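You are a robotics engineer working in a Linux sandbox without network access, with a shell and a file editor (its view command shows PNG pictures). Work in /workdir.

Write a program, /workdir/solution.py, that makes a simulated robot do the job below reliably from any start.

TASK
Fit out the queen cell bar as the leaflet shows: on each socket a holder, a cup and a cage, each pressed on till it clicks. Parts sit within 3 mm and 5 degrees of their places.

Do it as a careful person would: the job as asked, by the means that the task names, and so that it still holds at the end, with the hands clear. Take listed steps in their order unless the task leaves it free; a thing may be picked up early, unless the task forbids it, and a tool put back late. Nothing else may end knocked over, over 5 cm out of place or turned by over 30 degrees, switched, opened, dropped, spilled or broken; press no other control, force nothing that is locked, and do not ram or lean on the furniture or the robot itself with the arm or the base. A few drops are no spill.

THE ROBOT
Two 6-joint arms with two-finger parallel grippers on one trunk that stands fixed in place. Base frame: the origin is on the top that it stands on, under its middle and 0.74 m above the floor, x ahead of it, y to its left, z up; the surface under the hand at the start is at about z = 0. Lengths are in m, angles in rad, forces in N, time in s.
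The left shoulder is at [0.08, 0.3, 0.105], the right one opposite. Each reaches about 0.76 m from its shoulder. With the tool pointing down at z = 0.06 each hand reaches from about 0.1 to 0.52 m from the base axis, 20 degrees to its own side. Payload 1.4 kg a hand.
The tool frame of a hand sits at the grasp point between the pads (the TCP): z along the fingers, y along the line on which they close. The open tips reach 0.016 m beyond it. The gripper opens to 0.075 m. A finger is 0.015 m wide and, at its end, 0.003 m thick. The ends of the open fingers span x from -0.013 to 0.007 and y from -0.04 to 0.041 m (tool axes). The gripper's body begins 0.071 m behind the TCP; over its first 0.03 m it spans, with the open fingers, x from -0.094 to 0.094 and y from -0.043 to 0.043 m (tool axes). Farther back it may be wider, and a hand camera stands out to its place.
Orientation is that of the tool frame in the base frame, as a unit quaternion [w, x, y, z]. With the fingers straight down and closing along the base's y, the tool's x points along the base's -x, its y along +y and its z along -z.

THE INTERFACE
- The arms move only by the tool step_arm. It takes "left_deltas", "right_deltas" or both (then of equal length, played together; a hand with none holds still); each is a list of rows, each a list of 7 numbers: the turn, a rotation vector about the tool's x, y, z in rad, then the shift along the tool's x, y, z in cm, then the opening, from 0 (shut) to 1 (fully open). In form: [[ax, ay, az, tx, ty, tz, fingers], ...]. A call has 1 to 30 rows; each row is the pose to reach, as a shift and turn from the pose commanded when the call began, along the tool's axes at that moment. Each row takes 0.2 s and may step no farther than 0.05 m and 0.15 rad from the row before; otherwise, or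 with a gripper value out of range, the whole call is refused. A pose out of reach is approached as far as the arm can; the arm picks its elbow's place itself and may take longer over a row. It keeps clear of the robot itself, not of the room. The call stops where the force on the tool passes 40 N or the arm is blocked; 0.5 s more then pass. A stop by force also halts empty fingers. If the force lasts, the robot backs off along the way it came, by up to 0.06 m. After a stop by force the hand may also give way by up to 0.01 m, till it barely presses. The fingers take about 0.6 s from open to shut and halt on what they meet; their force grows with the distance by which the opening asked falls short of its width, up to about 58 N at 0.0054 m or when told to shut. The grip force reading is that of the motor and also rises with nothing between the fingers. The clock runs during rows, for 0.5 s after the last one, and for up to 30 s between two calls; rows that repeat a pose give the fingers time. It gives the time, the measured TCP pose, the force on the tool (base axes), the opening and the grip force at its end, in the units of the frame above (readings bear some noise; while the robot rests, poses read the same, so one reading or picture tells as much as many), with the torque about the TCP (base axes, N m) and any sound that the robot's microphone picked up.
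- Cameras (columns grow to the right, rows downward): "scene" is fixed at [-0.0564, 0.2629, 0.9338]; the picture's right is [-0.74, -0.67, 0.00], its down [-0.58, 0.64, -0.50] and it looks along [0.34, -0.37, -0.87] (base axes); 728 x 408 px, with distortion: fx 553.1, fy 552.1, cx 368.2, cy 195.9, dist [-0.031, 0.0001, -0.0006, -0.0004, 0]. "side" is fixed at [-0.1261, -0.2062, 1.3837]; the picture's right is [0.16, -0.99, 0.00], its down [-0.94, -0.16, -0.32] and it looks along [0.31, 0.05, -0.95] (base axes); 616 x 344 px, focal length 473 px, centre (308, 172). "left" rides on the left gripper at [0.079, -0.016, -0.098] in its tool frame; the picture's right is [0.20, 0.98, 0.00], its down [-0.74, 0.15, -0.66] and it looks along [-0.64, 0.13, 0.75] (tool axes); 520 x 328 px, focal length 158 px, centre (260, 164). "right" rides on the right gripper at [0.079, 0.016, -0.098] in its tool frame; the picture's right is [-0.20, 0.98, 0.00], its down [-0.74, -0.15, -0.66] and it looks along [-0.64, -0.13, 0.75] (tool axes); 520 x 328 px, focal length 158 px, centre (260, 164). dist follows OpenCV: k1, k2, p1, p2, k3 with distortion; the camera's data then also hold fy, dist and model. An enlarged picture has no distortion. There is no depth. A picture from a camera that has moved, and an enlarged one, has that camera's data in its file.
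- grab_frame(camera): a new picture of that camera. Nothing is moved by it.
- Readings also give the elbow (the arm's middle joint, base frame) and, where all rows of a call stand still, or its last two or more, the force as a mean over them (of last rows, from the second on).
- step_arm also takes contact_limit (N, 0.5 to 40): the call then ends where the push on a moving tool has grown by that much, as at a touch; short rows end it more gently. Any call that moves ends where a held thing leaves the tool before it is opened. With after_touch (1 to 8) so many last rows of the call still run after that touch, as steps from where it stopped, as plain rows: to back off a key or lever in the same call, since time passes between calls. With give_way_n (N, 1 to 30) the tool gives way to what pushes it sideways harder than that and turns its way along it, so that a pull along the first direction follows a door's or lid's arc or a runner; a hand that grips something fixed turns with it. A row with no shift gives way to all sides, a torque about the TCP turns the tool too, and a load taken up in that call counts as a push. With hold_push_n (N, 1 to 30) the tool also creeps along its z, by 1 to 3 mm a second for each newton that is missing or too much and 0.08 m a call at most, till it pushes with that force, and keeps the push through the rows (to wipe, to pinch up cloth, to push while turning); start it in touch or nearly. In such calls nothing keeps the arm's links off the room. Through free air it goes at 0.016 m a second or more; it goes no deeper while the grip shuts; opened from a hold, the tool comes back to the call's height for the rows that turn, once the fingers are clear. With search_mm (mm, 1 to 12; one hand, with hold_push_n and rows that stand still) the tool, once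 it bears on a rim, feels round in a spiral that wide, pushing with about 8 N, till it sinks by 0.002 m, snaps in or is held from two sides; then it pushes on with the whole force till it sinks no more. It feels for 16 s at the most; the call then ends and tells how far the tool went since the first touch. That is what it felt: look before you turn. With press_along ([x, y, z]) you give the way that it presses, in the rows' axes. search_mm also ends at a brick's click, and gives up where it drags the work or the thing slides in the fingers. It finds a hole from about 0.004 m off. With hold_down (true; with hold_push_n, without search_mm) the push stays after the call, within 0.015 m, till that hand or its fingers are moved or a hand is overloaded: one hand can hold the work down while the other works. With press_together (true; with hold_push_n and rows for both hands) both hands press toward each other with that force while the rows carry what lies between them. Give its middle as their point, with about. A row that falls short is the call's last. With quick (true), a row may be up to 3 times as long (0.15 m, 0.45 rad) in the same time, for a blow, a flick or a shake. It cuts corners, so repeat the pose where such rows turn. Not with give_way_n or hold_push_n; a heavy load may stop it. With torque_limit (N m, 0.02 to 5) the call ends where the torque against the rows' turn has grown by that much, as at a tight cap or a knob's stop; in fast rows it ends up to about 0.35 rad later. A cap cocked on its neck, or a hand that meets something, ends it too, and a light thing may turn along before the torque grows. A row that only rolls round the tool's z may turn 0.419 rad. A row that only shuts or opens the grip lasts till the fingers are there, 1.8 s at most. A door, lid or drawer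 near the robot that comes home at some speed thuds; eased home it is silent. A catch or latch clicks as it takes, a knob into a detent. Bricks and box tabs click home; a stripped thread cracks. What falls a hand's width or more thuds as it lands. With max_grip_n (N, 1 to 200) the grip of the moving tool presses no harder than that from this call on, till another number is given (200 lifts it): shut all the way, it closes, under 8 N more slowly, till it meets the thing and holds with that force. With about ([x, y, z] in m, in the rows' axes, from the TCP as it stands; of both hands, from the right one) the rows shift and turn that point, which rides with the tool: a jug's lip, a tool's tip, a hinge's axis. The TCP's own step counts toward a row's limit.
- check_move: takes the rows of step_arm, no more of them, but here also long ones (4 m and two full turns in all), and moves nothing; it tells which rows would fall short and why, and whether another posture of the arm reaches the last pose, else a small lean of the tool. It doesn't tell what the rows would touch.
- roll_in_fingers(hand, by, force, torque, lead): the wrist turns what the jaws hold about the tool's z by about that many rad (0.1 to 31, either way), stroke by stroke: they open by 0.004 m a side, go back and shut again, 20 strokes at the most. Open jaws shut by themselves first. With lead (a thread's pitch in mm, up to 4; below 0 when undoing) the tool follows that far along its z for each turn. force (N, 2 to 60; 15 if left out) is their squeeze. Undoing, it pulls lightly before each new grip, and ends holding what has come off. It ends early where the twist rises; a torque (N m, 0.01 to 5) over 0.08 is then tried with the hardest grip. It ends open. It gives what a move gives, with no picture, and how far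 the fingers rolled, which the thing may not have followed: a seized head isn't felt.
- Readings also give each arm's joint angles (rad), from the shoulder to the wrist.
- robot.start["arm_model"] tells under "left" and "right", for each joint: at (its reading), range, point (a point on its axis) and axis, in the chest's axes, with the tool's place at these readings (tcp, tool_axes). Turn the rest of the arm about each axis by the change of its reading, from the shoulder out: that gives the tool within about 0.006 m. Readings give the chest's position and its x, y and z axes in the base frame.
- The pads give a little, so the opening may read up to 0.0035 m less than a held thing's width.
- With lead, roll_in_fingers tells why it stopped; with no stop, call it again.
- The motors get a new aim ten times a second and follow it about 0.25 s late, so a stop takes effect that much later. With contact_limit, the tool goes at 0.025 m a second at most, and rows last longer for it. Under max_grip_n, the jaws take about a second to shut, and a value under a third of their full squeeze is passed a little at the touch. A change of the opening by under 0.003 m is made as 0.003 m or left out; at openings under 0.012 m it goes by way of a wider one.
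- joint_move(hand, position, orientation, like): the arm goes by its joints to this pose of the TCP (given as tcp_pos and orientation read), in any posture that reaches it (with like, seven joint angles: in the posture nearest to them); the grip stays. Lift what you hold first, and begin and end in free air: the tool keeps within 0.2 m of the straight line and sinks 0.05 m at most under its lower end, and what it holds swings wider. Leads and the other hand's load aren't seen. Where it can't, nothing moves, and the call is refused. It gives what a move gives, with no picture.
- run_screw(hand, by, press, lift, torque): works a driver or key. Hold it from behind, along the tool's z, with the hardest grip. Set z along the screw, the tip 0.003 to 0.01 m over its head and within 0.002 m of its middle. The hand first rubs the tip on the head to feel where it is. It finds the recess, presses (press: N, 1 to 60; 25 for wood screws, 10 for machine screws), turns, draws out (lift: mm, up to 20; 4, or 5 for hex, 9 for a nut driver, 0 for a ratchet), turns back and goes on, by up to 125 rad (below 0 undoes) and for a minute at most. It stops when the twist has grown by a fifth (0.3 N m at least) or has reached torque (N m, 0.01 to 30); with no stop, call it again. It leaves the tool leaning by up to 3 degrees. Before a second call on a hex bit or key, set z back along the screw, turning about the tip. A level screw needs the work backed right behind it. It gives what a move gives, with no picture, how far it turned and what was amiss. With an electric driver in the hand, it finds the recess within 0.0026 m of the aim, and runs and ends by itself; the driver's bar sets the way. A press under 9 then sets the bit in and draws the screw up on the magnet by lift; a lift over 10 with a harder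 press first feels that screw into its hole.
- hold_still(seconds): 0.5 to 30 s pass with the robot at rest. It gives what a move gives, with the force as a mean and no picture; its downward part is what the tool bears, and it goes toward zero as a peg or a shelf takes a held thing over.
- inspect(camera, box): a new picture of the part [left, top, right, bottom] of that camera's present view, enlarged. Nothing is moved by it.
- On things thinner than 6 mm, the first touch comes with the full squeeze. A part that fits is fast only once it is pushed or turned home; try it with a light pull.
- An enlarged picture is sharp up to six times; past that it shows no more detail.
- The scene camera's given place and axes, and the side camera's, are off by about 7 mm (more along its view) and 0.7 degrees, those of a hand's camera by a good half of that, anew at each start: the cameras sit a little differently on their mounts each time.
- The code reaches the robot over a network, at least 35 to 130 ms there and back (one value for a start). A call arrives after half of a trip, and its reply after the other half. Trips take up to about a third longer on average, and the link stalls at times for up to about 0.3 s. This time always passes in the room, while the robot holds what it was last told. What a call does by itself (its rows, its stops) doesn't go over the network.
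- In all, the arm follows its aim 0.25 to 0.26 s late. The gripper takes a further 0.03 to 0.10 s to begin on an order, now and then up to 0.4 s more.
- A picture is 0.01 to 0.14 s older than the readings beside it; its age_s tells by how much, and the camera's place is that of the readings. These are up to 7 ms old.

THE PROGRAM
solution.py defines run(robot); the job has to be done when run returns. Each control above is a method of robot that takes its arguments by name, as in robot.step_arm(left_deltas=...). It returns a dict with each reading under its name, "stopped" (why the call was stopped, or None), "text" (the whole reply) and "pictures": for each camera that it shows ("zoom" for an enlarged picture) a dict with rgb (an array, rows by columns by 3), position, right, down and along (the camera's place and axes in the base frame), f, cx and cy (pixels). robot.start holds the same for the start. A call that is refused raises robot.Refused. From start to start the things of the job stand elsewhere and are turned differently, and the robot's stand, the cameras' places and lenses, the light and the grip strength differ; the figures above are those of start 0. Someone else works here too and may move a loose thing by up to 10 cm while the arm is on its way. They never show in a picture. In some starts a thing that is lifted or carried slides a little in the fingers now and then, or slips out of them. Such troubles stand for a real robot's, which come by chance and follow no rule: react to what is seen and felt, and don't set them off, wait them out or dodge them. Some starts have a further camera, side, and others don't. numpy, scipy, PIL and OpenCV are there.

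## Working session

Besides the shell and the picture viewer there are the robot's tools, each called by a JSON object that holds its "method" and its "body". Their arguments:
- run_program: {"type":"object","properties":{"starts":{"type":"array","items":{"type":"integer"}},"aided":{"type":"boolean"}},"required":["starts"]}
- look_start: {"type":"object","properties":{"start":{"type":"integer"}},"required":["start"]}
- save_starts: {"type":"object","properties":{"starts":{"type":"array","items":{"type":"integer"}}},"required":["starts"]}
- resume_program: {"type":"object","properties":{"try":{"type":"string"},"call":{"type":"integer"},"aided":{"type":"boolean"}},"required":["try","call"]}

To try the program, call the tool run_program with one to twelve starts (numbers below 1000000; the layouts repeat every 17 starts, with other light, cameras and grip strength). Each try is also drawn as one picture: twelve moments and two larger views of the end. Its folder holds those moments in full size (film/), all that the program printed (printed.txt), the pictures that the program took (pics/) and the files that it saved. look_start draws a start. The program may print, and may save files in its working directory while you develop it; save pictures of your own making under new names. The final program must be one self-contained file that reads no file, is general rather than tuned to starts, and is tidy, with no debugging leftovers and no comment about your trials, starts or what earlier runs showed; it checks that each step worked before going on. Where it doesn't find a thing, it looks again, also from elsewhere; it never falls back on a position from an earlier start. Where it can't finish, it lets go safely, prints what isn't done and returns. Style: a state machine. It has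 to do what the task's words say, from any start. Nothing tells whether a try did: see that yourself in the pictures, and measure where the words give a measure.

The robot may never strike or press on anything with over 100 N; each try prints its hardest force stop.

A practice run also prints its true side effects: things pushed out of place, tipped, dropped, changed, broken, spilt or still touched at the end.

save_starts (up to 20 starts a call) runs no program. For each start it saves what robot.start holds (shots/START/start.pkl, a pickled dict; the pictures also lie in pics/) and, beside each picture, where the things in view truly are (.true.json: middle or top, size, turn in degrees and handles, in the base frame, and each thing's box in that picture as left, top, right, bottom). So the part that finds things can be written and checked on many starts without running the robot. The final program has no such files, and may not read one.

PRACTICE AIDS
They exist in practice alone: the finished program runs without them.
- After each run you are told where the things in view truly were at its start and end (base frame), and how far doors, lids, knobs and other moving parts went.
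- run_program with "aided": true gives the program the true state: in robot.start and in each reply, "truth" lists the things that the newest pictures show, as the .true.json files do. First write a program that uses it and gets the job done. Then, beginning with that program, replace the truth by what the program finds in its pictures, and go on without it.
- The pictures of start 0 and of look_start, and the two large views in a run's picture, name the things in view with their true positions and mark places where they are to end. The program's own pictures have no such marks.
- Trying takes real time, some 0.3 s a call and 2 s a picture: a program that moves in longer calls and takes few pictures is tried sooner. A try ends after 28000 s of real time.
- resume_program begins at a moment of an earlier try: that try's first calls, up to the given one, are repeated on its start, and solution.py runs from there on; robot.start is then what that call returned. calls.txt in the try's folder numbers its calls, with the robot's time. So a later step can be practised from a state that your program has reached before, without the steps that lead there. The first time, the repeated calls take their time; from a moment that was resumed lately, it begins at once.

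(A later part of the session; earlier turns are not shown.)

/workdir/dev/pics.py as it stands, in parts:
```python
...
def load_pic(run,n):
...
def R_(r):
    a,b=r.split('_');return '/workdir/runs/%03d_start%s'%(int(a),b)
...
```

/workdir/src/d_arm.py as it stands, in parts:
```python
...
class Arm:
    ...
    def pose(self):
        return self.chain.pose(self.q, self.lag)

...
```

```bash
cd /workdir; L=runs/033_start29/log.txt; grep -c barred $L; grep -n "filled \[2 2 2 2 1\]" $L | head -1; awk '/filled \[2 2 2 2 1\]/{f=1} f' $L | grep -v "^\[choose\]" | cut -c1-150 | head -120
```

```text
171
518:[choose] call 1936 t 1525 cpu 116 mem 269 filled [2 2 2 2 1]
  PLAN cup [ 261.59 -193.3     5.87] [-0.89  0.45 -0.01] r p[ 262. -194.   17.] b153 t-0 l0 g24 c0.9 sNone
  barred
  PLAN cup [ 261.59 -193.3     5.87] [-0.89  0.45 -0.01] r p[ 260. -193.   18.] b153 t15 l0 g24 c1.2 sNone
  barred
  PLAN cup [ 261.59 -193.3     5.87] [-0.89  0.45 -0.01] r p[ 261. -193.   17.] b333 t-0 l0 g24 c2.2 sNone
  barred
  PLAN cup [ 261.59 -193.3     5.87] [-0.89  0.45 -0.01] r p[ 262. -193.   17.] b243 t-0 l0 g26 c2.2 sNone
  barred
  PLAN cup [ 261.59 -193.3     5.87] [-0.89  0.45 -0.01] r p[ 261. -195.   18.] b243 t15 l0 g26 c2.6 sNone
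  barred
  PLAN cup [ 261.59 -193.3     5.87] [-0.89  0.45 -0.01] r p[ 261. -196.   19.] b153 t0 l10 g24 c4.4 sNone
  barred
  PLAN cup [ 261.59 -193.3     5.87] [-0.89  0.45 -0.01] r p[ 263. -191.   19.] b153 t0 l-10 g24 c4.4 sNone
  barred
  PLAN cup [ 261.59 -193.3     5.87] [-0.89  0.45 -0.01] r p[ 263. -191.   18.] b243 t-15 l0 g26 c4.5 sNone
  barred
  PLAN cup [ 261.59 -193.3     5.87] [-0.89  0.45 -0.01] r p[ 259. -195.   20.] b153 t15 l10 g24 c4.8 sNone
  barred
  PLAN cup [ 261.59 -193.3     5.87] [-0.89  0.45 -0.01] r p[ 262. -190.   20.] b153 t15 l-10 g24 c4.9 sNone
  barred
  PLAN cup [ 261.59 -193.3     5.87] [-0.89  0.45 -0.01] r p[ 262. -191.   19.] b333 t-0 l10 g24 c5.1 sNone
  barred
  PLAN cup [ 261.59 -193.3     5.87] [-0.89  0.45 -0.01] r p[ 257. -194.   20.] b153 t30 l10 g24 c5.6 sNone
  barred
  PLAN cup [ 261.59 -193.3     5.87] [-0.89  0.45 -0.01] r p[ 256. -188.   18.] b133 t15 l0 g24 c5.7 sNone
  barred
  PLAN cup [ 261.59 -193.3     5.87] [-0.89  0.45 -0.01] r p[ 258. -190.   18.] b313 t15 l0 g24 c5.6 sNone
  barred
  PLAN cup [ 261.59 -193.3     5.87] [-0.89  0.45 -0.01] r p[ 256. -193.   17.] b173 t-0 l0 g24 c5.8 sNone
  barred
  PLAN cup [ 261.59 -193.3     5.87] [-0.89  0.45 -0.01] r p[ 266. -198.   17.] b313 t-0 l0 g24 c6.0 sNone
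  barred
  PLAN cup [ 261.59 -193.3     5.87] [-0.89  0.45 -0.01] r p[ 264. -195.   18.] b153 t-15 l0 g24 c6.0 sNone
  barred
  PLAN cup [ 261.59 -193.3     5.87] [-0.89  0.45 -0.01] r p[ 258. -189.   17.] b133 t-0 l0 g24 c6.3 sNone
  barred
  PLAN cup [ 261.59 -193.3     5.87] [-0.89  0.45 -0.01] r p[ 267. -194.   18.] b173 t15 l0 g24 c6.3 sNone
  barred
  PLAN cup [ 261.59 -193.3     5.87] [-0.89  0.45 -0.01] r p[ 264. -189.   18.] b243 t-28 l0 g26 c6.6 sNone
  barred
  PLAN cup [ 261.59 -193.3     5.87] [-0.89  0.45 -0.01] r p[ 267. -199.   18.] b313 t15 l0 g24 c6.7 sNone
  barred
  PLAN cup [ 261.59 -193.3     5.87] [-0.89  0.45 -0.01] r p[ 257. -188.   17.] b313 t-0 l0 g24 c7.1 sNone
  barred
  PLAN cup [ 261.59 -193.3     5.87] [-0.89  0.45 -0.01] r p[ 254. -192.   18.] b173 t15 l0 g24 c7.3 sNone
  barred
  PLAN cup [ 261.59 -193.3     5.87] [-0.89  0.45 -0.01] r p[ 265. -197.   18.] b133 t15 l0 g24 c7.6 sNone
  barred
  PLAN cup [ 261.59 -193.3     5.87] [-0.89  0.45 -0.01] r p[ 263. -197.   20.] b153 t-15 l10 g24 c7.7 sNone
  barred
  PLAN cup [ 261.59 -193.3     5.87] [-0.89  0.45 -0.01] r p[ 265. -195.   18.] b333 t-15 l0 g24 c7.8 sNone
  barred
  PLAN cup [ 261.59 -193.3     5.87] [-0.89  0.45 -0.01] r p[ 265. -192.   20.] b153 t-15 l-10 g24 c7.9 sNone
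  barred
  PLAN cup [ 261.59 -193.3     5.87] [-0.89  0.45 -0.01] r p[ 265. -187.   17.] b243 t-38 l0 g26 c8.0 sNone
  barred
  PLAN cup [ 261.59 -193.3     5.87] [-0.89  0.45 -0.01] r p[ 266. -198.   17.] b133 t-0 l0 g24 c8.4 sNone
  barred
  PLAN cup [ 261.59 -193.3     5.87] [-0.89  0.45 -0.01] r p[ 258. -193.   18.] b173 t-15 l0 g24 c8.7 sNone
  barred
  PLAN cup [ 261.59 -193.3     5.87] [-0.89  0.45 -0.01] r p[ 264. -196.   18.] b313 t-15 l0 g24 c9.1 sNone
  barred
  PLAN cup [ 261.59 -193.3     5.87] [-0.89  0.45 -0.01] r p[ 252. -190.   20.] b173 t26 l-9 g24 c9.4 sNone
  barred
  PLAN cup [ 261.59 -193.3     5.87] [-0.89  0.45 -0.01] r p[ 260. -190.   19.] b333 t-15 l10 g18 c9.5 sNone
  barred
  PLAN cup [ 261.59 -193.3     5.87] [-0.89  0.45 -0.01] r p[ 261. -189.   20.] b313 t26 l9 g24 c9.5 sNone
  barred
  PLAN cup [ 261.59 -193.3     5.87] [-0.89  0.45 -0.01] r p[ 258. -186.   19.] b313 t-3 l9 g24 c9.7 sNone
  barred
  PLAN cup [ 261.59 -193.3     5.87] [-0.89  0.45 -0.01] r p[ 253. -195.   20.] b173 t18 l9 g24 c9.7 sNone
  barred
  PLAN cup [ 261.59 -193.3     5.87] [-0.89  0.45 -0.01] r p[ 258. -186.   20.] b133 t18 l-9 g24 c9.7 sNone
  barred
  PLAN cup [ 261.59 -193.3     5.87] [-0.89  0.45 -0.01] r p[ 271. -194.   18.] b173 t-15 l0 g24 c9.8 sNone
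  barred
  PLAN cup [ 261.59 -193.3     5.87] [-0.89  0.45 -0.01] l p[ 255. -190.   19.] b353 t3 l9 g24 c9.6 sNone
[approach] call 1982 t 1525 cpu 149 mem 269 filled [2 2 2 2 1]
REFUSED joint_move it found no way there; nothing moved
  EXC self.arm.go(*route)
    ~~~~~~~~~~~^^^^^^^^
  File "solution.py", line 959, in go
    self.command(stop, rest=False)
    ~~~~~~~~~~~~^^^^^^^^^^^^^^^^^^
  File "solution.py", line 918, in command
    self.call("joint_move", hand=self.side, position=p.tolist(), like=np.insert(aim, 2, 0).tolist(),
    ~~~~~~~~~^^^^^^^^^^^^^^^^^^^^^^^^^^^^^^^^^^^^^^^^^^^^^^^^^^^^^^^^^^^^^^^^^^^^^^^^^^^^^^^^^^^^^^^
              orientation=np.roll(Rotation.from_matrix(R).as_quat(), 1).tolist())
              ^^^^^^^^^^^^^^^^^^^^^^^^^^^^^^^^^^^^^^^^^^^^^^^^^^^^^^^^^^^^^^^^^^^
  File "solution.py", line 866, in call
    raise Refusal(str(refusal)) from None
<run_path>.Refusal: it found no way there; nothing moved

[recover] call 1989 t 1568 cpu 149 mem 269 filled [2 2 2 2 1]
  PLAN cup [ 261.59 -193.3     5.87] [-0.89  0.45 -0.01] r p[ 256. -191.   19.] b133 t-3 l9 g24 c9.9 sNone
  barred
  PLAN cup [ 261.59 -193.3     5.87] [-0.89  0.45 -0.01] r p[ 255. -195.   19.] b173 t3 l9 g24 c10.0 sNone
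  barred
  PLAN cup [ 261.59 -193.3     5.87] [-0.89  0.45 -0.01] r p[ 257. -192.   20.] b313 t18 l-9 g24 c9.9 sNone
  barred
  PLAN cup [ 261.59 -193.3     5.87] [-0.89  0.45 -0.01] r p[ 253. -188.   20.] b133 t26 l9 g24 c10.2 sNone
  barred
  PLAN cup [ 261.59 -193.3     5.87] [-0.89  0.45 -0.01] r p[ 256. -190.   19.] b173 t-3 l-9 g24 c10.4 sNone
  barred
  PLAN cup [ 261.59 -193.3     5.87] [-0.89  0.45 -0.01] r p[ 255. -189.   20.] b133 t11 l9 g24 c10.4 sNone
  barred
  PLAN cup [ 261.59 -193.3     5.87] [-0.89  0.45 -0.01] r p[ 259. -187.   19.] b133 t3 l-9 g24 c10.5 sNone
  barred
  PLAN cup [ 261.59 -193.3     5.87] [-0.89  0.45 -0.01] r p[ 264. -200.   19.] b313 t3 l-9 g24 c10.6 sNone
  barred
  PLAN cup [ 261.59 -193.3     5.87] [-0.89  0.45 -0.01] r p[ 255. -187.   18.] b313 t-15 l0 g24 c10.6 sNone
  barred
  PLAN cup [ 261.59 -193.3     5.87] [-0.89  0.45 -0.01] r p[ 260. -188.   20.] b313 t11 l9 g24 c10.4 sNone
  barred
  PLAN cup [ 261.59 -193.3     5.87] [-0.89  0.45 -0.01] r p[ 265. -191.   20.] b173 t26 l-9 g24 c10.8 sNone
  barred
  PLAN cup [ 261.59 -193.3     5.87] [-0.89  0.45 -0.01] r p[ 266. -196.   20.] b173 t18 l9 g24 c11.0 sNone
  barred
  PLAN cup [ 261.59 -193.3     5.87] [-0.89  0.45 -0.01] r p[ 267. -192.   20.] b173 t11 l-9 g24 c11.2 sNone
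  barred
```

```bash
cd /workdir; for s in 11 13 14 15 16 29 19 22; do L=runs/033_start$s/log.txt; echo "== $s barred $(grep -c barred $L) $(tail -1 $L | sed 's/.*calls/calls/')"; grep "REFUSED\|  \* .*N\b\|no route\|recover\|LOST\|UNSEEN\|RETAKE\|NOT SEATED\|\[search\|grip False\|on rim\|regrip\|EXC\|Interrupted\|Refusal" $L | cut -c1-150; done
```

```text
== 11 barred 40 calls 3077 real 1775
  * hold_still  stopped (left hand): the force on the tool passed its limit at 40 N (the readings are from after the stop); the commanded pose is now 
  EXC e 2166, in press
    raise Interrupted(reply["stopped"])
<run_path>.Interrupted: stopped (left hand): the force on the tool passed its limit at 40 N (the readings are from after the stop); the commanded pose
[recover] call 787 t 641 cpu 50 mem 266 filled [1 1 1 1 1]
  grip False 0.0238 want [ 0.5 -0.  16.8] seen [ 2.26 -2.56 17.31]
END [3 3 3 3 3] {'survey': 1, 'choose': 85, 'approach': 45, 'grasp': 37, 'carry': 40, 'align': 18, 'press': 17, 'release': 15, 'set_down': 21, 'withdr
== 13 barred 30 calls 4223 real 2824
REFUSED joint_move it found no way there; nothing moved
  EXC (goal, way), self.q + 0.6 * (self.aim - self.q)))
    raise Refusal(str(refusal)) from None
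<run_path>.Refusal: it found no way there; nothing moved
[recover] call 1578 t 1365 cpu 105 mem 256 filled [2 2 1 1 2]
  >on rim by readings [-1.15 -1.61  3.84] cage miss [-1.95 -0.67  4.87] centre [-2.03 -0.48  4.87] tilt 0.4 cam [-1.  0.] TRUE [-3.   0.   5.2] tilt 2
  held #360 like 0.30 second 0.32 slide 0.2 swing 0.31 0.81 -10.3 RETAKE gap 21.5 TRUE-est [0.13 0.36 4.04] tilt 19
  UNSEEN #526 [ 401.74 -188.61   16.  ] moved [0. 0. 0.] turned 0 ev 0.00 was 0.00 face [ 0.68  0.44 -0.  ] TRUE-est [ -7.53 -25.63  -4.  ] tilt 90
END [3 3 3 3 3] {'survey': 1, 'choose': 80, 'approach': 51, 'grasp': 38, 'carry': 56, 'align': 31, 'press': 27, 'release': 15, 'set_down': 23, 'recove
== 14 barred 8 calls 3348 real 1941
REFUSED joint_move it found no way there; nothing moved
  >on rim by readings [ 1.73 -0.56  5.82] cup miss [ 1.79 -2.54  7.83] centre [ 1.84 -2.56  7.83] tilt 0.8 cam [-0.8  -0.61] TRUE [ 2. -2.  5.] tilt 0
  held #222 like 0.59 second 0.36 slide -2.0  RETAKE gap 10.7 TRUE-est [ 2.1   3.53 -1.36] tilt 1
REFUSED joint_move it found no way there; nothing moved
REFUSED joint_move it found no way there; nothing moved
REFUSED joint_move it found no way there; nothing moved
REFUSED joint_move it found no way there; nothing moved
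== 15 barred 6 calls 4284 real 2376
  UNSEEN #1 [ 142.71 -412.35    8.27] moved [0. 0. 0.] turned 0 ev 1.00 was 1.00 face [4.8  1.05] TRUE-est [-69.99 -34.28  -0.27] tilt 0
[search] call 128 t 106 cpu 35 mem 253 filled [0 0 0 0 0]
  grip False 0.0000 want [ 1.43 -0.   14.65] seen [ 1.35  0.62 15.03]
  UNSEEN #102 [277.17  53.16   5.9 ] moved [0. 0. 0.] turned 0 ev 1.50 was 1.50 face [23.04  2.33] TRUE-est [ 13.54 -22.78   0.1 ] tilt 90
[search] call 1457 t 839 cpu 79 mem 258 filled [1 1 1 1 1]
  >on rim by readings [ 0.09 -0.32  4.07] cage miss [-0.17  2.51  6.31] centre [-0.15  2.23  6.31] tilt 2.4 cam [ 1. -0.] TRUE [-1.   2.   5.2] tilt 1
  held #334 like 0.64 second 0.47 slide -0.4 swing 0.41 0.90 -2.3 RETAKE gap 21.8 TRUE-est [-1.07 -2.09 -0.42] tilt 2
== 16 barred 4 calls 3415 real 1992
  grip False 0.0238 want [ 0.5  0.  16.8] seen [ 2.45  0.86 17.17]
  UNSEEN #78 [ 165.87 -227.79    7.2 ] moved [0. 0. 0.] turned 0 ev 1.50 was 1.50 face [22.52  4.  ] TRUE-est [ 3.22 66.33 -1.2 ] tilt 90
[search] call 631 t 510 cpu 45 mem 267 filled [1 1 1 1 1]
[search] call 1592 t 1359 cpu 86 mem 267 filled [2 1 2 2 2]
  UNSEEN #370 [ 330.11 -246.05   11.87] moved [0. 0. 0.] turned 0 ev 0.10 was 0.10 face [ 0.64  0.41 -0.  ] TRUE-est [ 1.99 20.59  0.13] tilt 90
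[search] call 3119 t 2644 cpu 154 mem 273 filled [3 3 3 3 2]
== 29 barred 171 calls 2176 real 1404
  held #6 like 0.26 second 0.14 slide -0.0  RETAKE gap 22.2 TRUE-est [ 1.36 -2.05 -1.57] tilt 1
  UNSEEN #20 [ 142.49 -430.84    8.16] moved [0. 0. 0.] turned 0 ev 1.00 was 1.00 face [ 0.39  0.2  -0.  ] TRUE-est [55.14  4.72 -0.16] tilt 0
[search] call 266 t 204 cpu 40 mem 259 filled [0 0 0 1 0]
  grip False 0.0234 want [ 1.43  0.   14.65] seen [ 3.26  0.92 16.58]
[search] call 1562 t 1243 cpu 96 mem 267 filled [2 1 2 2 1]
REFUSED joint_move it found no way there; nothing moved
  EXC self.arm.go(*route)
    raise Refusal(str(refusal)) from None
<run_path>.Refusal: it found no way there; nothing moved
[recover] call 1989 t 1568 cpu 149 mem 269 filled [2 2 2 2 1]
  grip False 0.0240 want [-6.95  0.   12.9 ] seen [-3.63 -0.59 12.69]
END [2 2 2 2 1] {'survey': 1, 'choose': 201, 'approach': 27, 'grasp': 21, 'carry': 21, 'align': 11, 'set_down': 10, 'press': 9, 'release': 9, 'search'
== 19 barred 17 calls 2790 real 1638
== 22 barred 14 calls 3520 real 1834
  UNSEEN #139 [359.81 -98.93   6.01] moved [0. 0. 0.] turned 0 ev 0.71 was 0.71 face [ 0.87  0.53 -1.6 ] TRUE-est [-51.17  -8.74   0.99] tilt 180
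[search] call 1142 t 943 cpu 73 mem 261 filled [2 1 1 1 2]
  grip False 0.0240 want [ 0.5 -0.  11.3] seen [ 0.47 -1.1  12.47]
[search] call 2135 t 1533 cpu 105 mem 273 filled [2 2 1 2 2]
```

```bash
cd /workdir; L=runs/033_start29/log.txt; sed -n 490,518p $L | cut -c1-170; awk '/filled \[2 2 2 2 1\]/{f=1} f' $L | grep -v "^\[choose\]" | grep -v "barred\| r p" | cut -c1-170 | sed -n 16,70p; grep -n "check_move" runs/033_start29/calls.txt | sed -n '150,153p' | cut -c1-600
```

```text
  held #190 like 0.59 second 0.37 slide -0.0   gap 10.9 TRUE-est [ 3.84  0.56 -1.2 ] tilt 1
  site #191 sup 0.94 n 163 [ 176.4  -124.96   25.01] [ 0.01 -0.22 -0.34]
  >align cup miss [ 2.39  1.33 18.19] centre [ 2.39  1.28 18.19] tilt 0.5 cam [-0.79 -0.61] TRUE [ 2.  2. 18.] tilt 1
  held #192 like 0.65 second 0.39 slide -0.0   gap 10.9 TRUE-est [ 3.39  0.89 -2.02] tilt 1
  site #193 sup 0.98 n 160 [ 177.01 -125.38   26.29] [-0.16 -0.22 -0.29]
  >align cup miss [-0.88  1.4   6.82] centre [-0.77  1.37  6.82] tilt 1.2 cam [-0.79 -0.61] TRUE [-1.  2.  7.] tilt 1
  held #194 like 0.62 second 0.39 slide -0.0   gap 10.9 TRUE-est [ 2.77  1.11 -2.09] tilt 1
  site #195 sup 0.99 n 162 [ 177.3  -124.78   25.39] [-0.1  -0.29 -0.24]
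  >align cup miss [-0.53  0.54  9.7 ] centre [-0.43  0.54  9.7 ] tilt 1.0 cam [-0.79 -0.62] TRUE [-1.  2.  9.] tilt 1
  held #196 like 0.62 second 0.39 slide -0.0   gap 10.9 TRUE-est [ 2.89  0.73 -1.25] tilt 1
  site #197 sup 0.99 n 161 [ 177.48 -124.66   24.87] [-0.01 -0.45 -0.23]
  >align cup miss [-0.82  0.82  9.38] centre [-0.74  0.82  9.38] tilt 1.1 cam [-0.79 -0.61] TRUE [-1.  2.  9.] tilt 1
  held #198 like 0.62 second 0.36 slide 0.2   gap 10.9 TRUE-est [ 2.14  0.61 -0.96] tilt 1
  site #199 sup 0.93 n 159 [ 178.16 -125.07   24.72] [-0.01 -0.2  -0.18]
  >align cup miss [-0.72  1.33  9.24] centre [-0.67  1.34  9.24] tilt 0.7 cam [-0.8 -0.6] TRUE [-1.  2.  9.] tilt 1
  held #200 like 0.70 second 0.43 slide -0.0   gap 10.9 TRUE-est [ 3.1   0.34 -1.04] tilt 0
  site #201 sup 0.96 n 162 [ 177.62 -124.89   24.72] [ 0.15 -0.27 -0.13]
  >align cup miss [0.88 0.43 8.22] centre [0.92 0.43 8.22] tilt 0.6 cam [-0.8 -0.6] TRUE [1. 1. 8.] tilt 0
[press] call 1911 t 1503 cpu 116 mem 269 filled [2 1 2 2 1]
  touch [ 0.   -2.32 -5.21 -5.61 -6.36] [3.1, -7.4, 6.6]
  push 10 [ 1.34 -0.17  0.24] [0.9, -1.7, 10.9] 0
  push 15 [ 1.43  0.55 -0.37] [0.3, -0.6, 16.0] 0
  * joint_move heard: snap None 
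  push 20 [ 0.46  1.6  -3.1 ] [0.5, -1.5, 20.2] 1
[release] call 1927 t 1518 cpu 116 mem 269 filled [2 1 2 2 1]
  site #202 sup 1.00 n 141 [ 177.43 -124.59   24.25] [-0.19 -0.22 -0.26]
  seated #203 sup 0.77 n 112 [ 178.1  -124.51   44.94] tool [ 0.54 -0.22 55.62] gamma 0.4 side -0.2 gap 23.8 TRUE-est [ 2.53 -0.61  0.06] tilt 0
  >seated share 1.00 cup miss [ 0.67  0.08 -0.31]  cam [-0.79 -0.61] TRUE [0. 0. 0.] tilt 0
[choose] call 1936 t 1525 cpu 116 mem 269 filled [2 2 2 2 1]
<run_path>.Refusal: it found no way there; nothing moved

[recover] call 1989 t 1568 cpu 149 mem 269 filled [2 2 2 2 1]
  PLAN cup [ 261.59 -193.3     5.87] [-0.89  0.45 -0.01] l p[ 266. -192.   20.] b353 t-11 l9 g24 c11.5 sNone
[approach] call 2018 t 1575 cpu 172 mem 269 filled [2 2 2 2 1]
  seen #204 [ 258.07 -193.68    4.11] moved [-3.52 -0.39 -1.77] turned 179 ev 0.19 was 0.00 face [5.24 1.42] TRUE-est [3.56 1.56 1.89] tilt 90
  PLAN cup [ 258.07 -193.68    5.92] [ 0.89 -0.45 -0.  ] l p[ 263. -192.   20.] b354 t-11 l9 g24 c11.2 sNone
[approach] call 2029 t 1603 cpu 177 mem 269 filled [2 2 2 2 1]
  seen #205 [ 256.29 -194.16    4.53] moved [-1.78 -0.48 -1.39] turned 0 ev 0.34 was 0.19 face [5.04 2.12] TRUE-est [5.35 2.04 1.47] tilt 90
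[grasp] call 2033 t 1611 cpu 177 mem 269 filled [2 2 2 2 1]
  follow #206 sup 0.84 n 89 [ 255.43 -194.57    5.92] tool [-9.88 -2.24 31.64] gamma 104.8 side 20.2 gap 23.8 TRUE-est [6.21 2.45 0.08] tilt 90
  touch [ 0.   -5.28 -6.41 -6.37] [1.0, -3.1, 6.1]
  follow #207 sup 0.33 n 97 [ 257.36 -192.3     4.34] tool [-3.63 -0.59 12.69] gamma 107.0 side 29.4 gap 24.0 TRUE-est [6.28 3.18 1.66] tilt 90
  grip False 0.0240 want [-6.95  0.   12.9 ] seen [-3.63 -0.59 12.69]
  PLAN cup [ 258.07 -193.68    5.92] [ 0.89 -0.45 -0.  ] l p[ 265. -192.   19.] b354 t3 l9 g24 c11.7 sNone
[approach] call 2070 t 1635 cpu 188 mem 269 filled [2 2 2 2 1]
  seen #208 [ 258.86 -190.9     3.26] moved [ 0.79  2.78 -2.66] turned 24 ev 0.32 was 0.53 face [4.81 2.93] TRUE-est [4.77 0.78 2.74] tilt 90
[finish] call 2172 t 1651 cpu 298 mem 269 filled [2 2 2 2 1]
END [2 2 2 2 1] {'survey': 1, 'choose': 201, 'approach': 27, 'grasp': 21, 'carry': 21, 'align': 11, 'set_down': 10, 'press': 9, 'release': 9, 'search': 2, 'withdraw': 1, 
2018:2018 1597.1 s check_move
2025:2025 1603.9 s check_move
2026:2026 1604.7 s check_move
2027:2027 1605.7 s check_move
```

```bash
cd /workdir; show(){ L=runs/033_start$1/log.txt; n=$(grep -n "$2" $L | head -1 | cut -d: -f1); echo "=== $1 $2"; sed -n "$((n-$3)),$((n+$4))p" $L | grep -v "  site\|  held #.*[0-9]   *gap" | cut -c1-175; }; show 13 "REFUSED" 6 0; show 13 "on rim" 14 12; show 14 "on rim" 14 10; show 15 "on rim" 14 10; show 11 "force on the tool" 10 0
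```

```text
=== 13 REFUSED
  seated #169 sup 0.90 n 112 [ 229.15 -125.26   45.58] tool [-0.92  0.24 54.93] gamma 1.5 side -0.5 gap 23.8 TRUE-est [ 2.06  1.02 -0.58] tilt 0
  >seated share 1.00 cup miss [0.58 0.12 1.02]  cam [1. 0.] TRUE [-0.  0.  0.] tilt 0
[choose] call 1541 t 1349 cpu 103 mem 256 filled [2 2 1 1 2]
  PLAN cup [154.77 188.23   7.07] [-0.43  0.9  -0.01] r p[155. 187.  20.] b295 t15 l0 g24 c1.4 sNone
[approach] call 1570 t 1349 cpu 105 mem 256 filled [2 2 1 1 2]
REFUSED joint_move it found no way there; nothing moved
=== 13 on rim
[align] call 2043 t 1804 cpu 126 mem 256 filled [2 2 2 2 2]
  >align cage miss [-0.98 -0.97 16.69] centre [-0.92 -0.88 16.69] tilt 0.1 cam [-1. -0.] TRUE [-3.  -1.  17.2] tilt 1
  >align cage miss [-0.05 -0.28  8.34] centre [-0.14 -0.22  8.34] tilt 0.3 cam [-1.  0.] TRUE [-2.   0.   8.2] tilt 1
[press] call 2057 t 1814 cpu 127 mem 256 filled [2 2 2 2 2]
  touch [ 0.   -2.91 -3.2  -3.58] [3.9, 0.0, 9.5]
  push 10 [-1.32 -1.75  4.32] [-0.1, 0.5, 12.1] 0
  push 15 [-1.15 -1.61  3.84] [1.2, -0.9, 16.6] 0
  >on rim by readings [-1.15 -1.61  3.84] cage miss [-1.95 -0.67  4.87] centre [-2.03 -0.48  4.87] tilt 0.4 cam [-1.  0.] TRUE [-3.   0.   5.2] tilt 2
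  felt [-0.98 -0.12  3.91] [-2.9, -2.1, 10.6] 0
  push 20 [-6.97 -1.95 -0.81] [-0.5, 0.7, 16.3] 0
  push 25 [-7.34 -1.69 -2.87] [0.3, 1.5, 25.1] 0
  >no click by readings [-7.34 -1.69 -2.87] cage miss [-7.78 -0.52 -1.  ] centre [-6.93 -0.12 -1.02] tilt 3.4 cam [-1. -0.] TRUE [-6.   0.   0.2] tilt 8
[withdraw] call 2078 t 1850 cpu 127 mem 256 filled [2 2 2 2 2]
  lifted -0.0817 [-7.3  -0.77  5.39]
  lifted -0.0271 [-7.58 -0.81  8.78]
  lifted -0.1405 [-7.1  -0.59 17.95]
=== 14 on rim
  >align cup miss [ 1.38 -0.13  8.17] centre [ 1.48 -0.16  8.17] tilt 1.2 cam [-0.8  -0.61] TRUE [2. 0. 8.] tilt 0
  >align cup miss [ 1.2  -0.6   8.51] centre [ 1.32 -0.63  8.51] tilt 1.3 cam [-0.79 -0.61] TRUE [ 1. -1.  8.] tilt 0
  >align cup miss [ 0.94 -0.38  8.24] centre [ 1.06 -0.42  8.24] tilt 1.1 cam [-0.8  -0.61] TRUE [1. 0. 8.] tilt 0
[press] call 1910 t 1509 cpu 80 mem 263 filled [2 2 2 2 1]
  touch [ 0.   -0.13 -0.2   0.16] [3.2, -4.1, 7.2]
  push 10 [ 1.52 -1.    6.43] [-1.1, 0.6, 8.6] 0
  push 15 [ 1.73 -0.56  5.82] [1.0, -2.1, 15.8] 0
  >on rim by readings [ 1.73 -0.56  5.82] cup miss [ 1.79 -2.54  7.83] centre [ 1.84 -2.56  7.83] tilt 0.8 cam [-0.8  -0.61] TRUE [ 2. -2.  5.] tilt 0
  felt [ 1.48 -4.65  6.91] [-3.7, 4.1, 8.0] 0
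  >no click by readings [ 1.48 -4.65  6.91] cup miss [ 1.64 -3.76  7.74] centre [ 1.64 -3.3   7.73] tilt 4.1 cam [-0.8 -0.6] TRUE [ 2. -3.  5.] tilt 4
[withdraw] call 1927 t 1542 cpu 80 mem 263 filled [2 2 2 2 1]
  lifted -0.0478 [ 1.4  -5.41  9.44]
  lifted 0.0599 [ 0.4  -4.93 17.79]
  held #222 like 0.59 second 0.36 slide -2.0  RETAKE gap 10.7 TRUE-est [ 2.1   3.53 -1.36] tilt 1
[carry] call 1938 t 1550 cpu 80 mem 263 filled [2 2 2 2 1]
=== 15 on rim
  >align cage miss [-0.33  1.23  8.35] centre [-0.4   1.11  8.35] tilt 2.0 cam [1.   0.02] TRUE [-1.   1.   8.2] tilt 1
  >align cage miss [-1.85  0.98  8.23] centre [-1.72  0.79  8.23] tilt 1.8 cam [ 1. -0.] TRUE [-3.   1.   7.2] tilt 1
  >align cage miss [-0.83  0.63  8.53] centre [-0.8   0.44  8.53] tilt 2.0 cam [ 1. -0.] TRUE [-2.   1.   8.2] tilt 1
[press] call 3641 t 2578 cpu 163 mem 258 filled [2 2 3 3 2]
  touch [ 0.   -1.99 -3.02 -2.61] [1.3, 3.8, 8.0]
  push 10 [0.26 0.29 4.6 ] [-0.1, 0.1, 9.9] 0
  push 15 [ 0.09 -0.32  4.07] [0.7, 1.9, 17.5] 0
  >on rim by readings [ 0.09 -0.32  4.07] cage miss [-0.17  2.51  6.31] centre [-0.15  2.23  6.31] tilt 2.4 cam [ 1. -0.] TRUE [-1.   2.   5.2] tilt 1
  felt [4.01 1.05 4.28] [-2.7, 0.4, 12.8] 0
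  >no click by readings [4.01 1.05 4.28] cage miss [2.35 3.15 6.39] centre [0.89 2.42 6.35] tilt 5.0 cam [ 1.   -0.01] TRUE [-1.   3.   5.2] tilt 2
[withdraw] call 3658 t 2611 cpu 163 mem 258 filled [2 2 3 3 2]
  lifted 0.1525 [ 3.67  2.95 10.33]
  lifted -0.4360 [ 3.69  2.26 18.93]
  held #334 like 0.64 second 0.47 slide -0.4 swing 0.41 0.90 -2.3 RETAKE gap 21.8 TRUE-est [-1.07 -2.09 -0.42] tilt 2
[carry] call 3669 t 2619 cpu 163 mem 258 filled [2 2 3 3 2]
=== 11 force on the tool
  >align cup miss [-0.39 -1.08  8.42] centre [-0.28 -1.12  8.42] tilt 2.0 cam [-0.8 -0.6] TRUE [-1. -2.  9.] tilt 1
  >align cup miss [ 0.22 -0.16  8.32] centre [ 0.31 -0.23  8.32] tilt 2.0 cam [-0.79 -0.61] TRUE [-1. -1.  9.] tilt 1
[press] call 769 t 624 cpu 50 mem 266 filled [1 1 1 1 1]
  touch [ 0.   -0.46 -2.19 -3.97 -4.  ] [4.2, -7.7, 7.0]
  push 10 [ 1.33 -0.32  2.81] [-1.6, 4.6, 7.8] 0
  push 15 [ 1.63 -0.08  1.61] [0.5, 0.1, 14.3] 0
  push 20 [1.29 0.54 0.23] [0.9, 0.4, 19.3] 0
  * hold_still  stopped (left hand): the force on the tool passed its limit at 40 N (the readings are from after the stop); the commanded pose is now the measured one [1.3, -1
```

```bash
cd /workdir; for s in 11 15 16 29 22; do L=runs/033_start$s/log.txt; n=$(grep -n "grip False" $L | head -1 | cut -d: -f1); echo "=== $s"; sed -n "$((n-9)),$((n))p" $L | grep -v "^\[" | cut -c1-175; done; grep -B3 -A1 "\[search" runs/033_start{16,22,29}/log.txt | cut -c1-190
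```

```text
=== 11
  touch [ 0.   -2.65 -2.69 -3.11] [0.3, 3.1, 6.9]
  PLAN cup [ 166.59 -228.61    7.2 ] [0. 0. 1.] r p[ 166. -228.   24.] b315 t-0 l0 g24 c0.0 sNone
  seen #139 [ 165.09 -234.26   10.35] moved [-1.5  -5.65  3.15] turned 1 ev 1.00 was 1.50 face [22.2  3.8] TRUE-est [-3.74  2.3  -3.35] tilt 0
  follow #140 sup 0.95 n 112 [ 165.97 -234.26   10.77] tool [ 0.25 -2.15 38.39] gamma 0.2 side 0.1 gap 23.8 TRUE-est [-4.62  2.3  -3.77] tilt 0
  follow #141 sup 0.15 n 112 [ 169.03 -235.03   10.55] tool [ 2.26 -2.56 17.31] gamma 0.3 side 0.0 gap 23.8 TRUE-est [-6.69  6.07 -4.55] tilt 90
  grip False 0.0238 want [ 0.5 -0.  16.8] seen [ 2.26 -2.56 17.31]
=== 15
  PLAN cup [277.17  53.16   5.9 ] [-0.71  0.7  -0.  ] l p[271.  60.  17.] b135 t44 l0 g24 c1.5 sNone
  seen #98 [276.5   47.97   6.25] moved [-0.67 -5.19  0.35] turned 1 ev 1.00 was 0.76 face [23.04  2.33] TRUE-est [ 0.21  0.4  -0.25] tilt 90
  follow #99 sup 1.00 n 84 [276.37  47.12   6.01] tool [16.15  0.22 31.17] gamma 46.0 side -0.3 gap 23.6 TRUE-est [ 0.34  1.25 -0.01] tilt 90
  touch [ 0.   -0.02 -4.9  -7.66 -8.3  -8.02] [-2.9, 5.2, 13.0]
  follow #100 sup 0.91 n 86 [277.21  46.87   5.46] tool [ 1.54 -0.05 13.15] gamma 45.4 side -0.5 gap 23.4 TRUE-est [-0.5   1.5   0.54] tilt 90
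  follow #101 sup 0.94 n 86 [278.09  47.31   5.41] tool [ 1.34  0.8  15.19] gamma 45.5 side -0.3 gap 23.6 TRUE-est [-1.38  1.07  0.59] tilt 90
  grip False 0.0000 want [ 1.43 -0.   14.65] seen [ 1.35  0.62 15.03]
=== 16
  touch [ 0.   -3.07 -4.43 -4.71] [0.1, 1.3, 5.8]
  PLAN cup [ 165.87 -227.79    7.2 ] [0. 0. 1.] r p[ 166. -228.   24.] b120 t-0 l0 g24 c0.0 sNone
  seen #75 [ 163.07 -230.65    9.3 ] moved [-2.8  -2.87  2.1 ] turned 1 ev 1.00 was 1.21 face [22.52  4.  ] TRUE-est [ 0.03 -0.81 -2.3 ] tilt 0
  follow #76 sup 0.93 n 112 [ 163.6  -230.3     9.12] tool [ 0.55  2.83 39.39] gamma -0.1 side -0.5 gap 23.8 TRUE-est [-0.5  -1.16 -2.12] tilt 0
  follow #77 sup 0.09 n 112 [ 162.66 -229.54    9.09] tool [ 2.45  0.86 17.17] gamma 0.3 side 0.1 gap 23.8 TRUE-est [ 1.44  1.08 -3.09] tilt 86
  grip False 0.0238 want [ 0.5  0.  16.8] seen [ 2.45  0.86 17.17]
=== 29
  PLAN cup [ 364.91 -181.9     3.52] [ 0.01 -1.    0.02] l p[ 365. -173.   15.] b90 t44 l0 g24 c2.3 sNone
  seen #117 [ 361.46 -181.17    4.61] moved [-3.45  0.74  1.09] turned 4 ev 0.81 was 0.15 face [24.05  0.58] TRUE-est [4.18 0.05 1.39] tilt 90
  follow #118 sup 0.93 n 86 [ 361.25 -180.72    4.14] tool [15.04  0.2  30.23] gamma -133.6 side 0.1 gap 23.4 TRUE-est [ 4.39 -0.4   1.86] tilt 90
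  touch [ 0.   -2.49 -3.13 -5.58 -7.34 -7.83 -8.22] [2.0, -1.1, 9.0]
  follow #119 sup 0.86 n 86 [ 359.87 -183.58    3.64] tool [-1.3   0.43 15.2 ] gamma -134.1 side -0.4 gap 23.4 TRUE-est [5.76 2.46 2.36] tilt 90
  follow #120 sup 0.98 n 86 [ 361.28 -183.41    3.94] tool [ 3.26  0.92 16.58] gamma -133.0 side 0.2 gap 23.4 TRUE-est [4.36 2.29 2.06] tilt 90
  grip False 0.0234 want [ 1.43  0.   14.65] seen [ 3.26  0.92 16.58]
=== 22
  PLAN cup [380.    58.11   5.98] [0.77 0.64 0.01] l p[380.  58.  17.] b40 t-0 l0 g24 c0.0 sNone
  seen #141 [380.92  57.57   6.02] moved [ 0.92 -0.54  0.04] turned 0 ev 0.69 was 0.94 face [10.2   1.74] TRUE-est [-4.28  3.76 -0.02] tilt 90
  follow #142 sup 0.86 n 92 [380.84  56.66   5.33] tool [-0.98 -2.95 34.93] gamma 89.8 side 0.1 gap 24.0 TRUE-est [-4.19  4.68  0.67] tilt 90
  touch [ 0.   -5.35 -6.59 -8.29 -8.29] [-0.9, -0.4, 6.6]
  follow #143 sup 0.80 n 97 [380.73  55.31   3.88] tool [-0.01 -1.21  9.35] gamma 89.5 side -0.0 gap 24.0 TRUE-est [-4.09  6.03  2.12] tilt 90
  follow #144 sup 0.15 n 94 [382.87  54.26   3.57] tool [ 0.47 -1.1  12.47] gamma 89.4 side 0.4 gap 24.0 TRUE-est [-1.23  2.08  2.43] tilt 90
  grip False 0.0240 want [ 0.5 -0.  11.3] seen [ 0.47 -1.1  12.47]
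runs/033_start16/log.txt-[approach] call 622 t 501 cpu 45 mem 267 filled [1 1 1 1 1]
runs/033_start16/log.txt-  UNSEEN #78 [ 165.87 -227.79    7.2 ] moved [0. 0. 0.] turned 0 ev 1.50 was 1.50 face [22.52  4.  ] TRUE-est [ 3.22 66.33 -1.2 ] tilt 90
runs/033_start16/log.txt-[choose] call 631 t 510 cpu 45 mem 267 filled [1 1 1 1 1]
runs/033_start16/log.txt:[search] call 631 t 510 cpu 45 mem 267 filled [1 1 1 1 1]
runs/033_start16/log.txt-bar [ 235.94 -232.61   24.28] offset [-0.1   3.46  0.  ] true [ 235. -230.   24.] Counter({'cage': 5, 'cup': 5})
--
runs/033_start16/log.txt-  seated #169 sup 0.86 n 112 [ 236.32 -232.56   45.15] tool [ 1.96 -0.47 53.12] gamma -0.5 side 0.3 gap 23.8 TRUE-est [-1.22 -0.9  -0.15] tilt 0
runs/033_start16/log.txt-  >seated share 1.00 cup miss [ 0.95  0.03 -0.13]  cam [-1.   -0.01] TRUE [-0.  0.  0.] tilt 0
runs/033_start16/log.txt-[choose] call 1592 t 1359 cpu 86 mem 267 filled [2 1 2 2 2]
runs/033_start16/log.txt:[search] call 1592 t 1359 cpu 86 mem 267 filled [2 1 2 2 2]
runs/033_start16/log.txt-bar [ 235.94 -232.61   24.28] offset [-0.1   3.46  0.  ] true [ 235. -230.   24.] Counter({'cage': 5, 'cup': 1})
--
runs/033_start16/log.txt-[approach] call 3114 t 2639 cpu 153 mem 273 filled [3 3 3 3 2]
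runs/033_start16/log.txt-  UNSEEN #370 [ 330.11 -246.05   11.87] moved [0. 0. 0.] turned 0 ev 0.10 was 0.10 face [ 0.64  0.41 -0.  ] TRUE-est [ 1.99 20.59  0.13] tilt 90
runs/033_start16/log.txt-[choose] call 3119 t 2644 cpu 154 mem 273 filled [3 3 3 3 2]
runs/033_start16/log.txt:[search] call 3119 t 2644 cpu 154 mem 273 filled [3 3 3 3 2]
runs/033_start16/log.txt-bar [ 235.94 -232.61   24.28] offset [-0.1   3.46  0.  ] true [ 235. -230.   24.] Counter({'cage': 1})
--
runs/033_start22/log.txt-[approach] call 1138 t 938 cpu 72 mem 261 filled [2 1 1 1 2]
runs/033_start22/log.txt-  UNSEEN #139 [359.81 -98.93   6.01] moved [0. 0. 0.] turned 0 ev 0.71 was 0.71 face [ 0.87  0.53 -1.6 ] TRUE-est [-51.17  -8.74   0.99] tilt 180
runs/033_start22/log.txt-[choose] call 1142 t 943 cpu 73 mem 261 filled [2 1 1 1 2]
runs/033_start22/log.txt:[search] call 1142 t 943 cpu 73 mem 261 filled [2 1 1 1 2]
runs/033_start22/log.txt-bar [ 230.42 -129.44   24.31] offset [ 5.35 -0.33  0.  ] true [ 235. -130.   24.] Counter({'cage': 5, 'cup': 3})
--
runs/033_start22/log.txt-  seated #207 sup 0.85 n 112 [ 231.01 -184.77   46.2 ] tool [ 1.02 -0.18 51.47] gamma 0.3 side 0.1 gap 23.8 TRUE-est [-1.36 -0.9  -1.2 ] tilt 0
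runs/033_start22/log.txt-  >seated share 1.00 cup miss [ 0.73 -0.05  0.07]  cam [-1.   -0.01] TRUE [-0.  0.  0.] tilt 0
runs/033_start22/log.txt-[choose] call 2135 t 1533 cpu 105 mem 273 filled [2 2 1 2 2]
runs/033_start22/log.txt:[search] call 2135 t 1533 cpu 105 mem 273 filled [2 2 1 2 2]
runs/033_start22/log.txt-bar [ 230.42 -129.44   24.31] offset [ 5.35 -0.33  0.  ] true [ 235. -130.   24.] Counter({'cage': 5, 'cup': 1})
--
runs/033_start29/log.txt-[approach] call 258 t 196 cpu 40 mem 259 filled [0 0 0 1 0]
runs/033_start29/log.txt-  UNSEEN #20 [ 142.49 -430.84    8.16] moved [0. 0. 0.] turned 0 ev 1.00 was 1.00 face [ 0.39  0.2  -0.  ] TRUE-est [55.14  4.72 -0.16] tilt 0
runs/033_start29/log.txt-[choose] call 266 t 204 cpu 40 mem 259 filled [0 0 0 1 0]
runs/033_start29/log.txt:[search] call 266 t 204 cpu 40 mem 259 filled [0 0 0 1 0]
runs/033_start29/log.txt-bar [ 180.57 -180.86   24.45] offset [4.37 1.12 0.  ] true [ 185. -180.   24.] Counter({'cage': 5, 'cup': 5, 'holder': 4})
--
runs/033_start29/log.txt-  seated #171 sup 0.88 n 112 [181.76 -65.68  46.96] tool [-0.47  0.95 55.47] gamma 1.7 side 0.4 gap 23.7 TRUE-est [-1.12 -3.44 -1.96] tilt 0
runs/033_start29/log.txt-  >seated share 1.00 cup miss [ 0.62 -0.09  1.07]  cam [ 1. -0.] TRUE [ 0. -0.  0.] tilt 0
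runs/033_start29/log.txt-[choose] call 1562 t 1243 cpu 95 mem 267 filled [2 1 2 2 1]
runs/033_start29/log.txt:[search] call 1562 t 1243 cpu 96 mem 267 filled [2 1 2 2 1]
runs/033_start29/log.txt-bar [ 180.57 -180.86   24.45] offset [4.37 1.12 0.  ] true [ 185. -180.   24.] Counter({'cage': 5, 'cup': 2})
```

```bash
cd /workdir; for s in 11 16; do L=runs/033_start$s/log.txt; n=$(grep -n "grip False" $L | head -1 | cut -d: -f1); sed -n "$((n-7)),$((n+1))p" $L | grep "^\["; done; cd dev; python3 pics.py 33_11 139 140 141 33_16 75 76 77; head -3 ../runs/033_start11/calls.txt
```

```text
[choose] call 1159 t 922 cpu 62 mem 266 filled [2 2 1 1 1]
[approach] call 1160 t 922 cpu 62 mem 266 filled [2 2 1 1 1]
[grasp] call 1165 t 926 cpu 62 mem 266 filled [2 2 1 1 1]
[choose] call 1182 t 941 cpu 62 mem 266 filled [2 2 1 1 1]
[choose] call 592 t 478 cpu 43 mem 267 filled [1 1 1 1 1]
[approach] call 593 t 478 cpu 43 mem 267 filled [1 1 1 1 1]
[grasp] call 601 t 486 cpu 44 mem 267 filled [1 1 1 1 1]
[choose] call 618 t 501 cpu 44 mem 267 filled [1 1 1 1 1]
1 1.1 s joint_move
2 2.2 s hold_still
3 3.4 s step_arm
```

View /workdir/v/a.png

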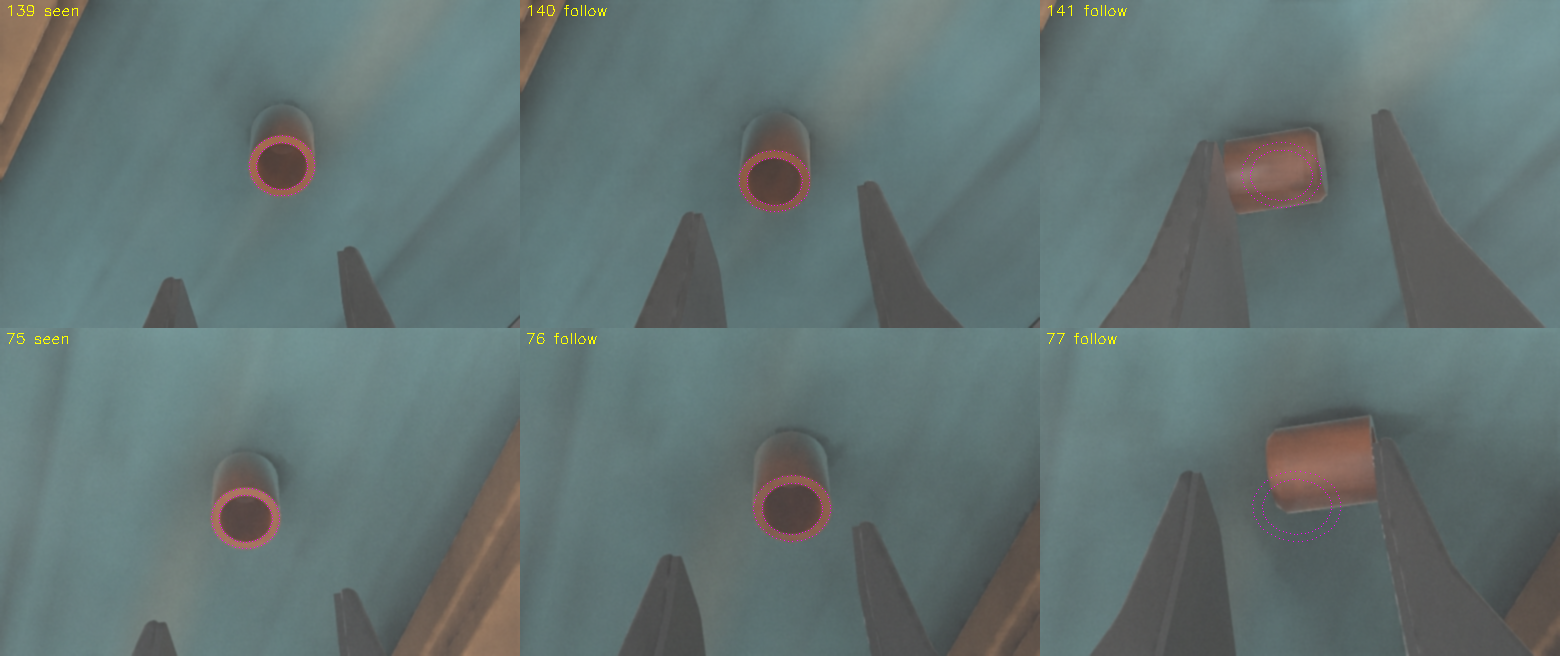

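```bash
cd /workdir/dev; cat > t67.py <<'EOF'
from pics import *
def show(r,n,c0,c1):
    run=R_(r);v,d=load_pic(run,n);D=np.loadtxt(run+'/shifts.txt');D=D[(D[:,1]>=c0)&(D[:,1]<=c1)];c=d['centre']
    print(r,'cup',c*1e3)
    for row in D:
        q0,aim0,ch,q,aim=[row[2+6*k:8+6*k] for k in range(5)]
        f=lambda q:(lambda p,R:R.T@(c-p)*1e3)(*v.chain.pose(q))
        print(int(row[1]),'from',f(q0),'goal',f(q0+ch),'got',f(q),'aim',f(aim),'change',ch*1e3,'err',(q-q0-ch)*1e3)
np.set_printoptions(precision=1,suppress=True,linewidth=250)
show('33_11',140,1165,1182);show('33_16',76,601,618)
EOF
python3 t67.py; sed -n 1165,1178p ../runs/033_start11/calls.txt | tr '\n' ';'
```

```text
33_11 cup [ 166.  -234.3   10.8]
1167 from [ 3.7  3.1 58.8] goal [ 1.1 -0.7 38.4] got [ 0.7 -1.5 38. ] aim [ 2.2 -0.8 34.5] change [-16.4  -5.   83.8 -74.2   0.  -15.2] err [-0.9 -1.   2.   1.5  0.8 -2.2]
1170 from [ 0.4 -2.  38.2] goal [ 0.3 -0.  16.8] got [-0.2  0.6 17.2] aim [ 0.7 -1.  12.7] change [  -3.3   28.7   74.4 -103.3    0.     0. ] err [-2.1 -5.7  1.  -1.9  1.9  1. ]
1172 from [-0.2  0.6 17.2] goal [ 0.6 -0.1 16.5] got [ 0.4  0.  16.5] aim [ 1.8 -1.5 14. ] change [7.1 7.  0.  0.  0.  5.2] err [-1.1  0.   0.   0.   0.  -2.2]
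1178 from [-0.2 -0.4 16.6] goal [-0.3 -0.7 25.6] got [-0.6 -1.2 25.3] aim [ 0.2  1.9 30.6] change [  0.  -11.3 -31.7  42.4   0.    0. ] err [-2.  -0.7  1.7  0.6  0.  -2. ]
1180 from [-0.6 -1.2 25.3] goal [-0.6 -0.6 43.9] got [-1.  -0.5 44.1] aim [-0.   2.  49.1] change [  0.  -10.9 -70.2  80.    0.    0. ] err [-3.  -0.1 -0.8  1.   0.  -4. ]
1182 from [-1.  -0.5 44.1] goal [-0.7 -0.6 61.9] got [-1.  -0.9 61.8] aim [ 0.4  1.3 67.1] change [  3.4  -5.2 -68.6  73.7   0.    5. ] err [-2.4  4.2 -1.4  1.3  0.  -3. ]
33_16 cup [ 163.6 -230.3    9.1]
603 from [-0.2 -1.3 60.1] goal [ 0.5  0.6 39. ] got [ 0.3  1.6 39.1] aim [-1.6  1.  36.3] change [-23.   -5.   87.3 -86.3  -7.5 -17.4] err [ 1.3  2.6 -1.4  4.5  1.1  3.5]
606 from [ 0.5  2.6 39.3] goal [ 1.2  0.1 16.7] got [-0.6 -0.1 16.7] aim [-0.5  1.3 13. ] change [   0.    24.6   80.7 -112.7    0.     0. ] err [ -2.6  -4.3   3.5  -1.7 -11.4  -3.3]
608 from [-0.6 -0.1 16.7] goal [ 0.4  0.1 16.7] got [ 1.1  0.6 16.6] aim [ 1.4  1.3 14.5] change [-8.3  0.   0.   0.   0.  -5.3] err [ -5.7   1.    0.    0.    0.  -10.7]
614 from [ 0.9  1.  16.7] goal [ 0.8  1.1 25.6] got [ 0.8  0.9 26.2] aim [ 1.8 -1.4 30.5] change [  0.  -12.2 -31.3  42.9   0.    0. ] err [ 4.  -4.8 -0.7  1.1  2.   0. ]
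616 from [ 0.8  0.9 26.2] goal [ 0.6  1.2 43.8] got [ 0.7  0.8 44.1] aim [ 1.4 -1.2 48.6] change [  0.   -8.6 -67.   80.6   0.    0. ] err [ 0.  -5.4  1.  -0.6  0.   0. ]
618 from [ 0.7  0.8 44.1] goal [ 0.4  1.3 61.7] got [ 0.4  0.8 61.8] aim [ 1.1 -0.5 66.2] change [  0.    0.  -69.7  76.2   0.    0. ] err [-2.   0.  -0.3 -1.2 -2.  -2. ]
1165 926.5 s inspect;1166 927.5 s joint_move;1167 928.6 s hold_still;1168 928.7 s inspect;1169 929.6 s joint_move;1170 930.7 s hold_still;1171 931.5 s joint_move;1172 932.5 s hold_still;1173 932.6 s inspect;1174 933.5 s joint_move;1175 934.5 s hold_still;1176 935.7 s step_arm;1177 936.5 s joint_move;1178 937.6 s hold_still;
```

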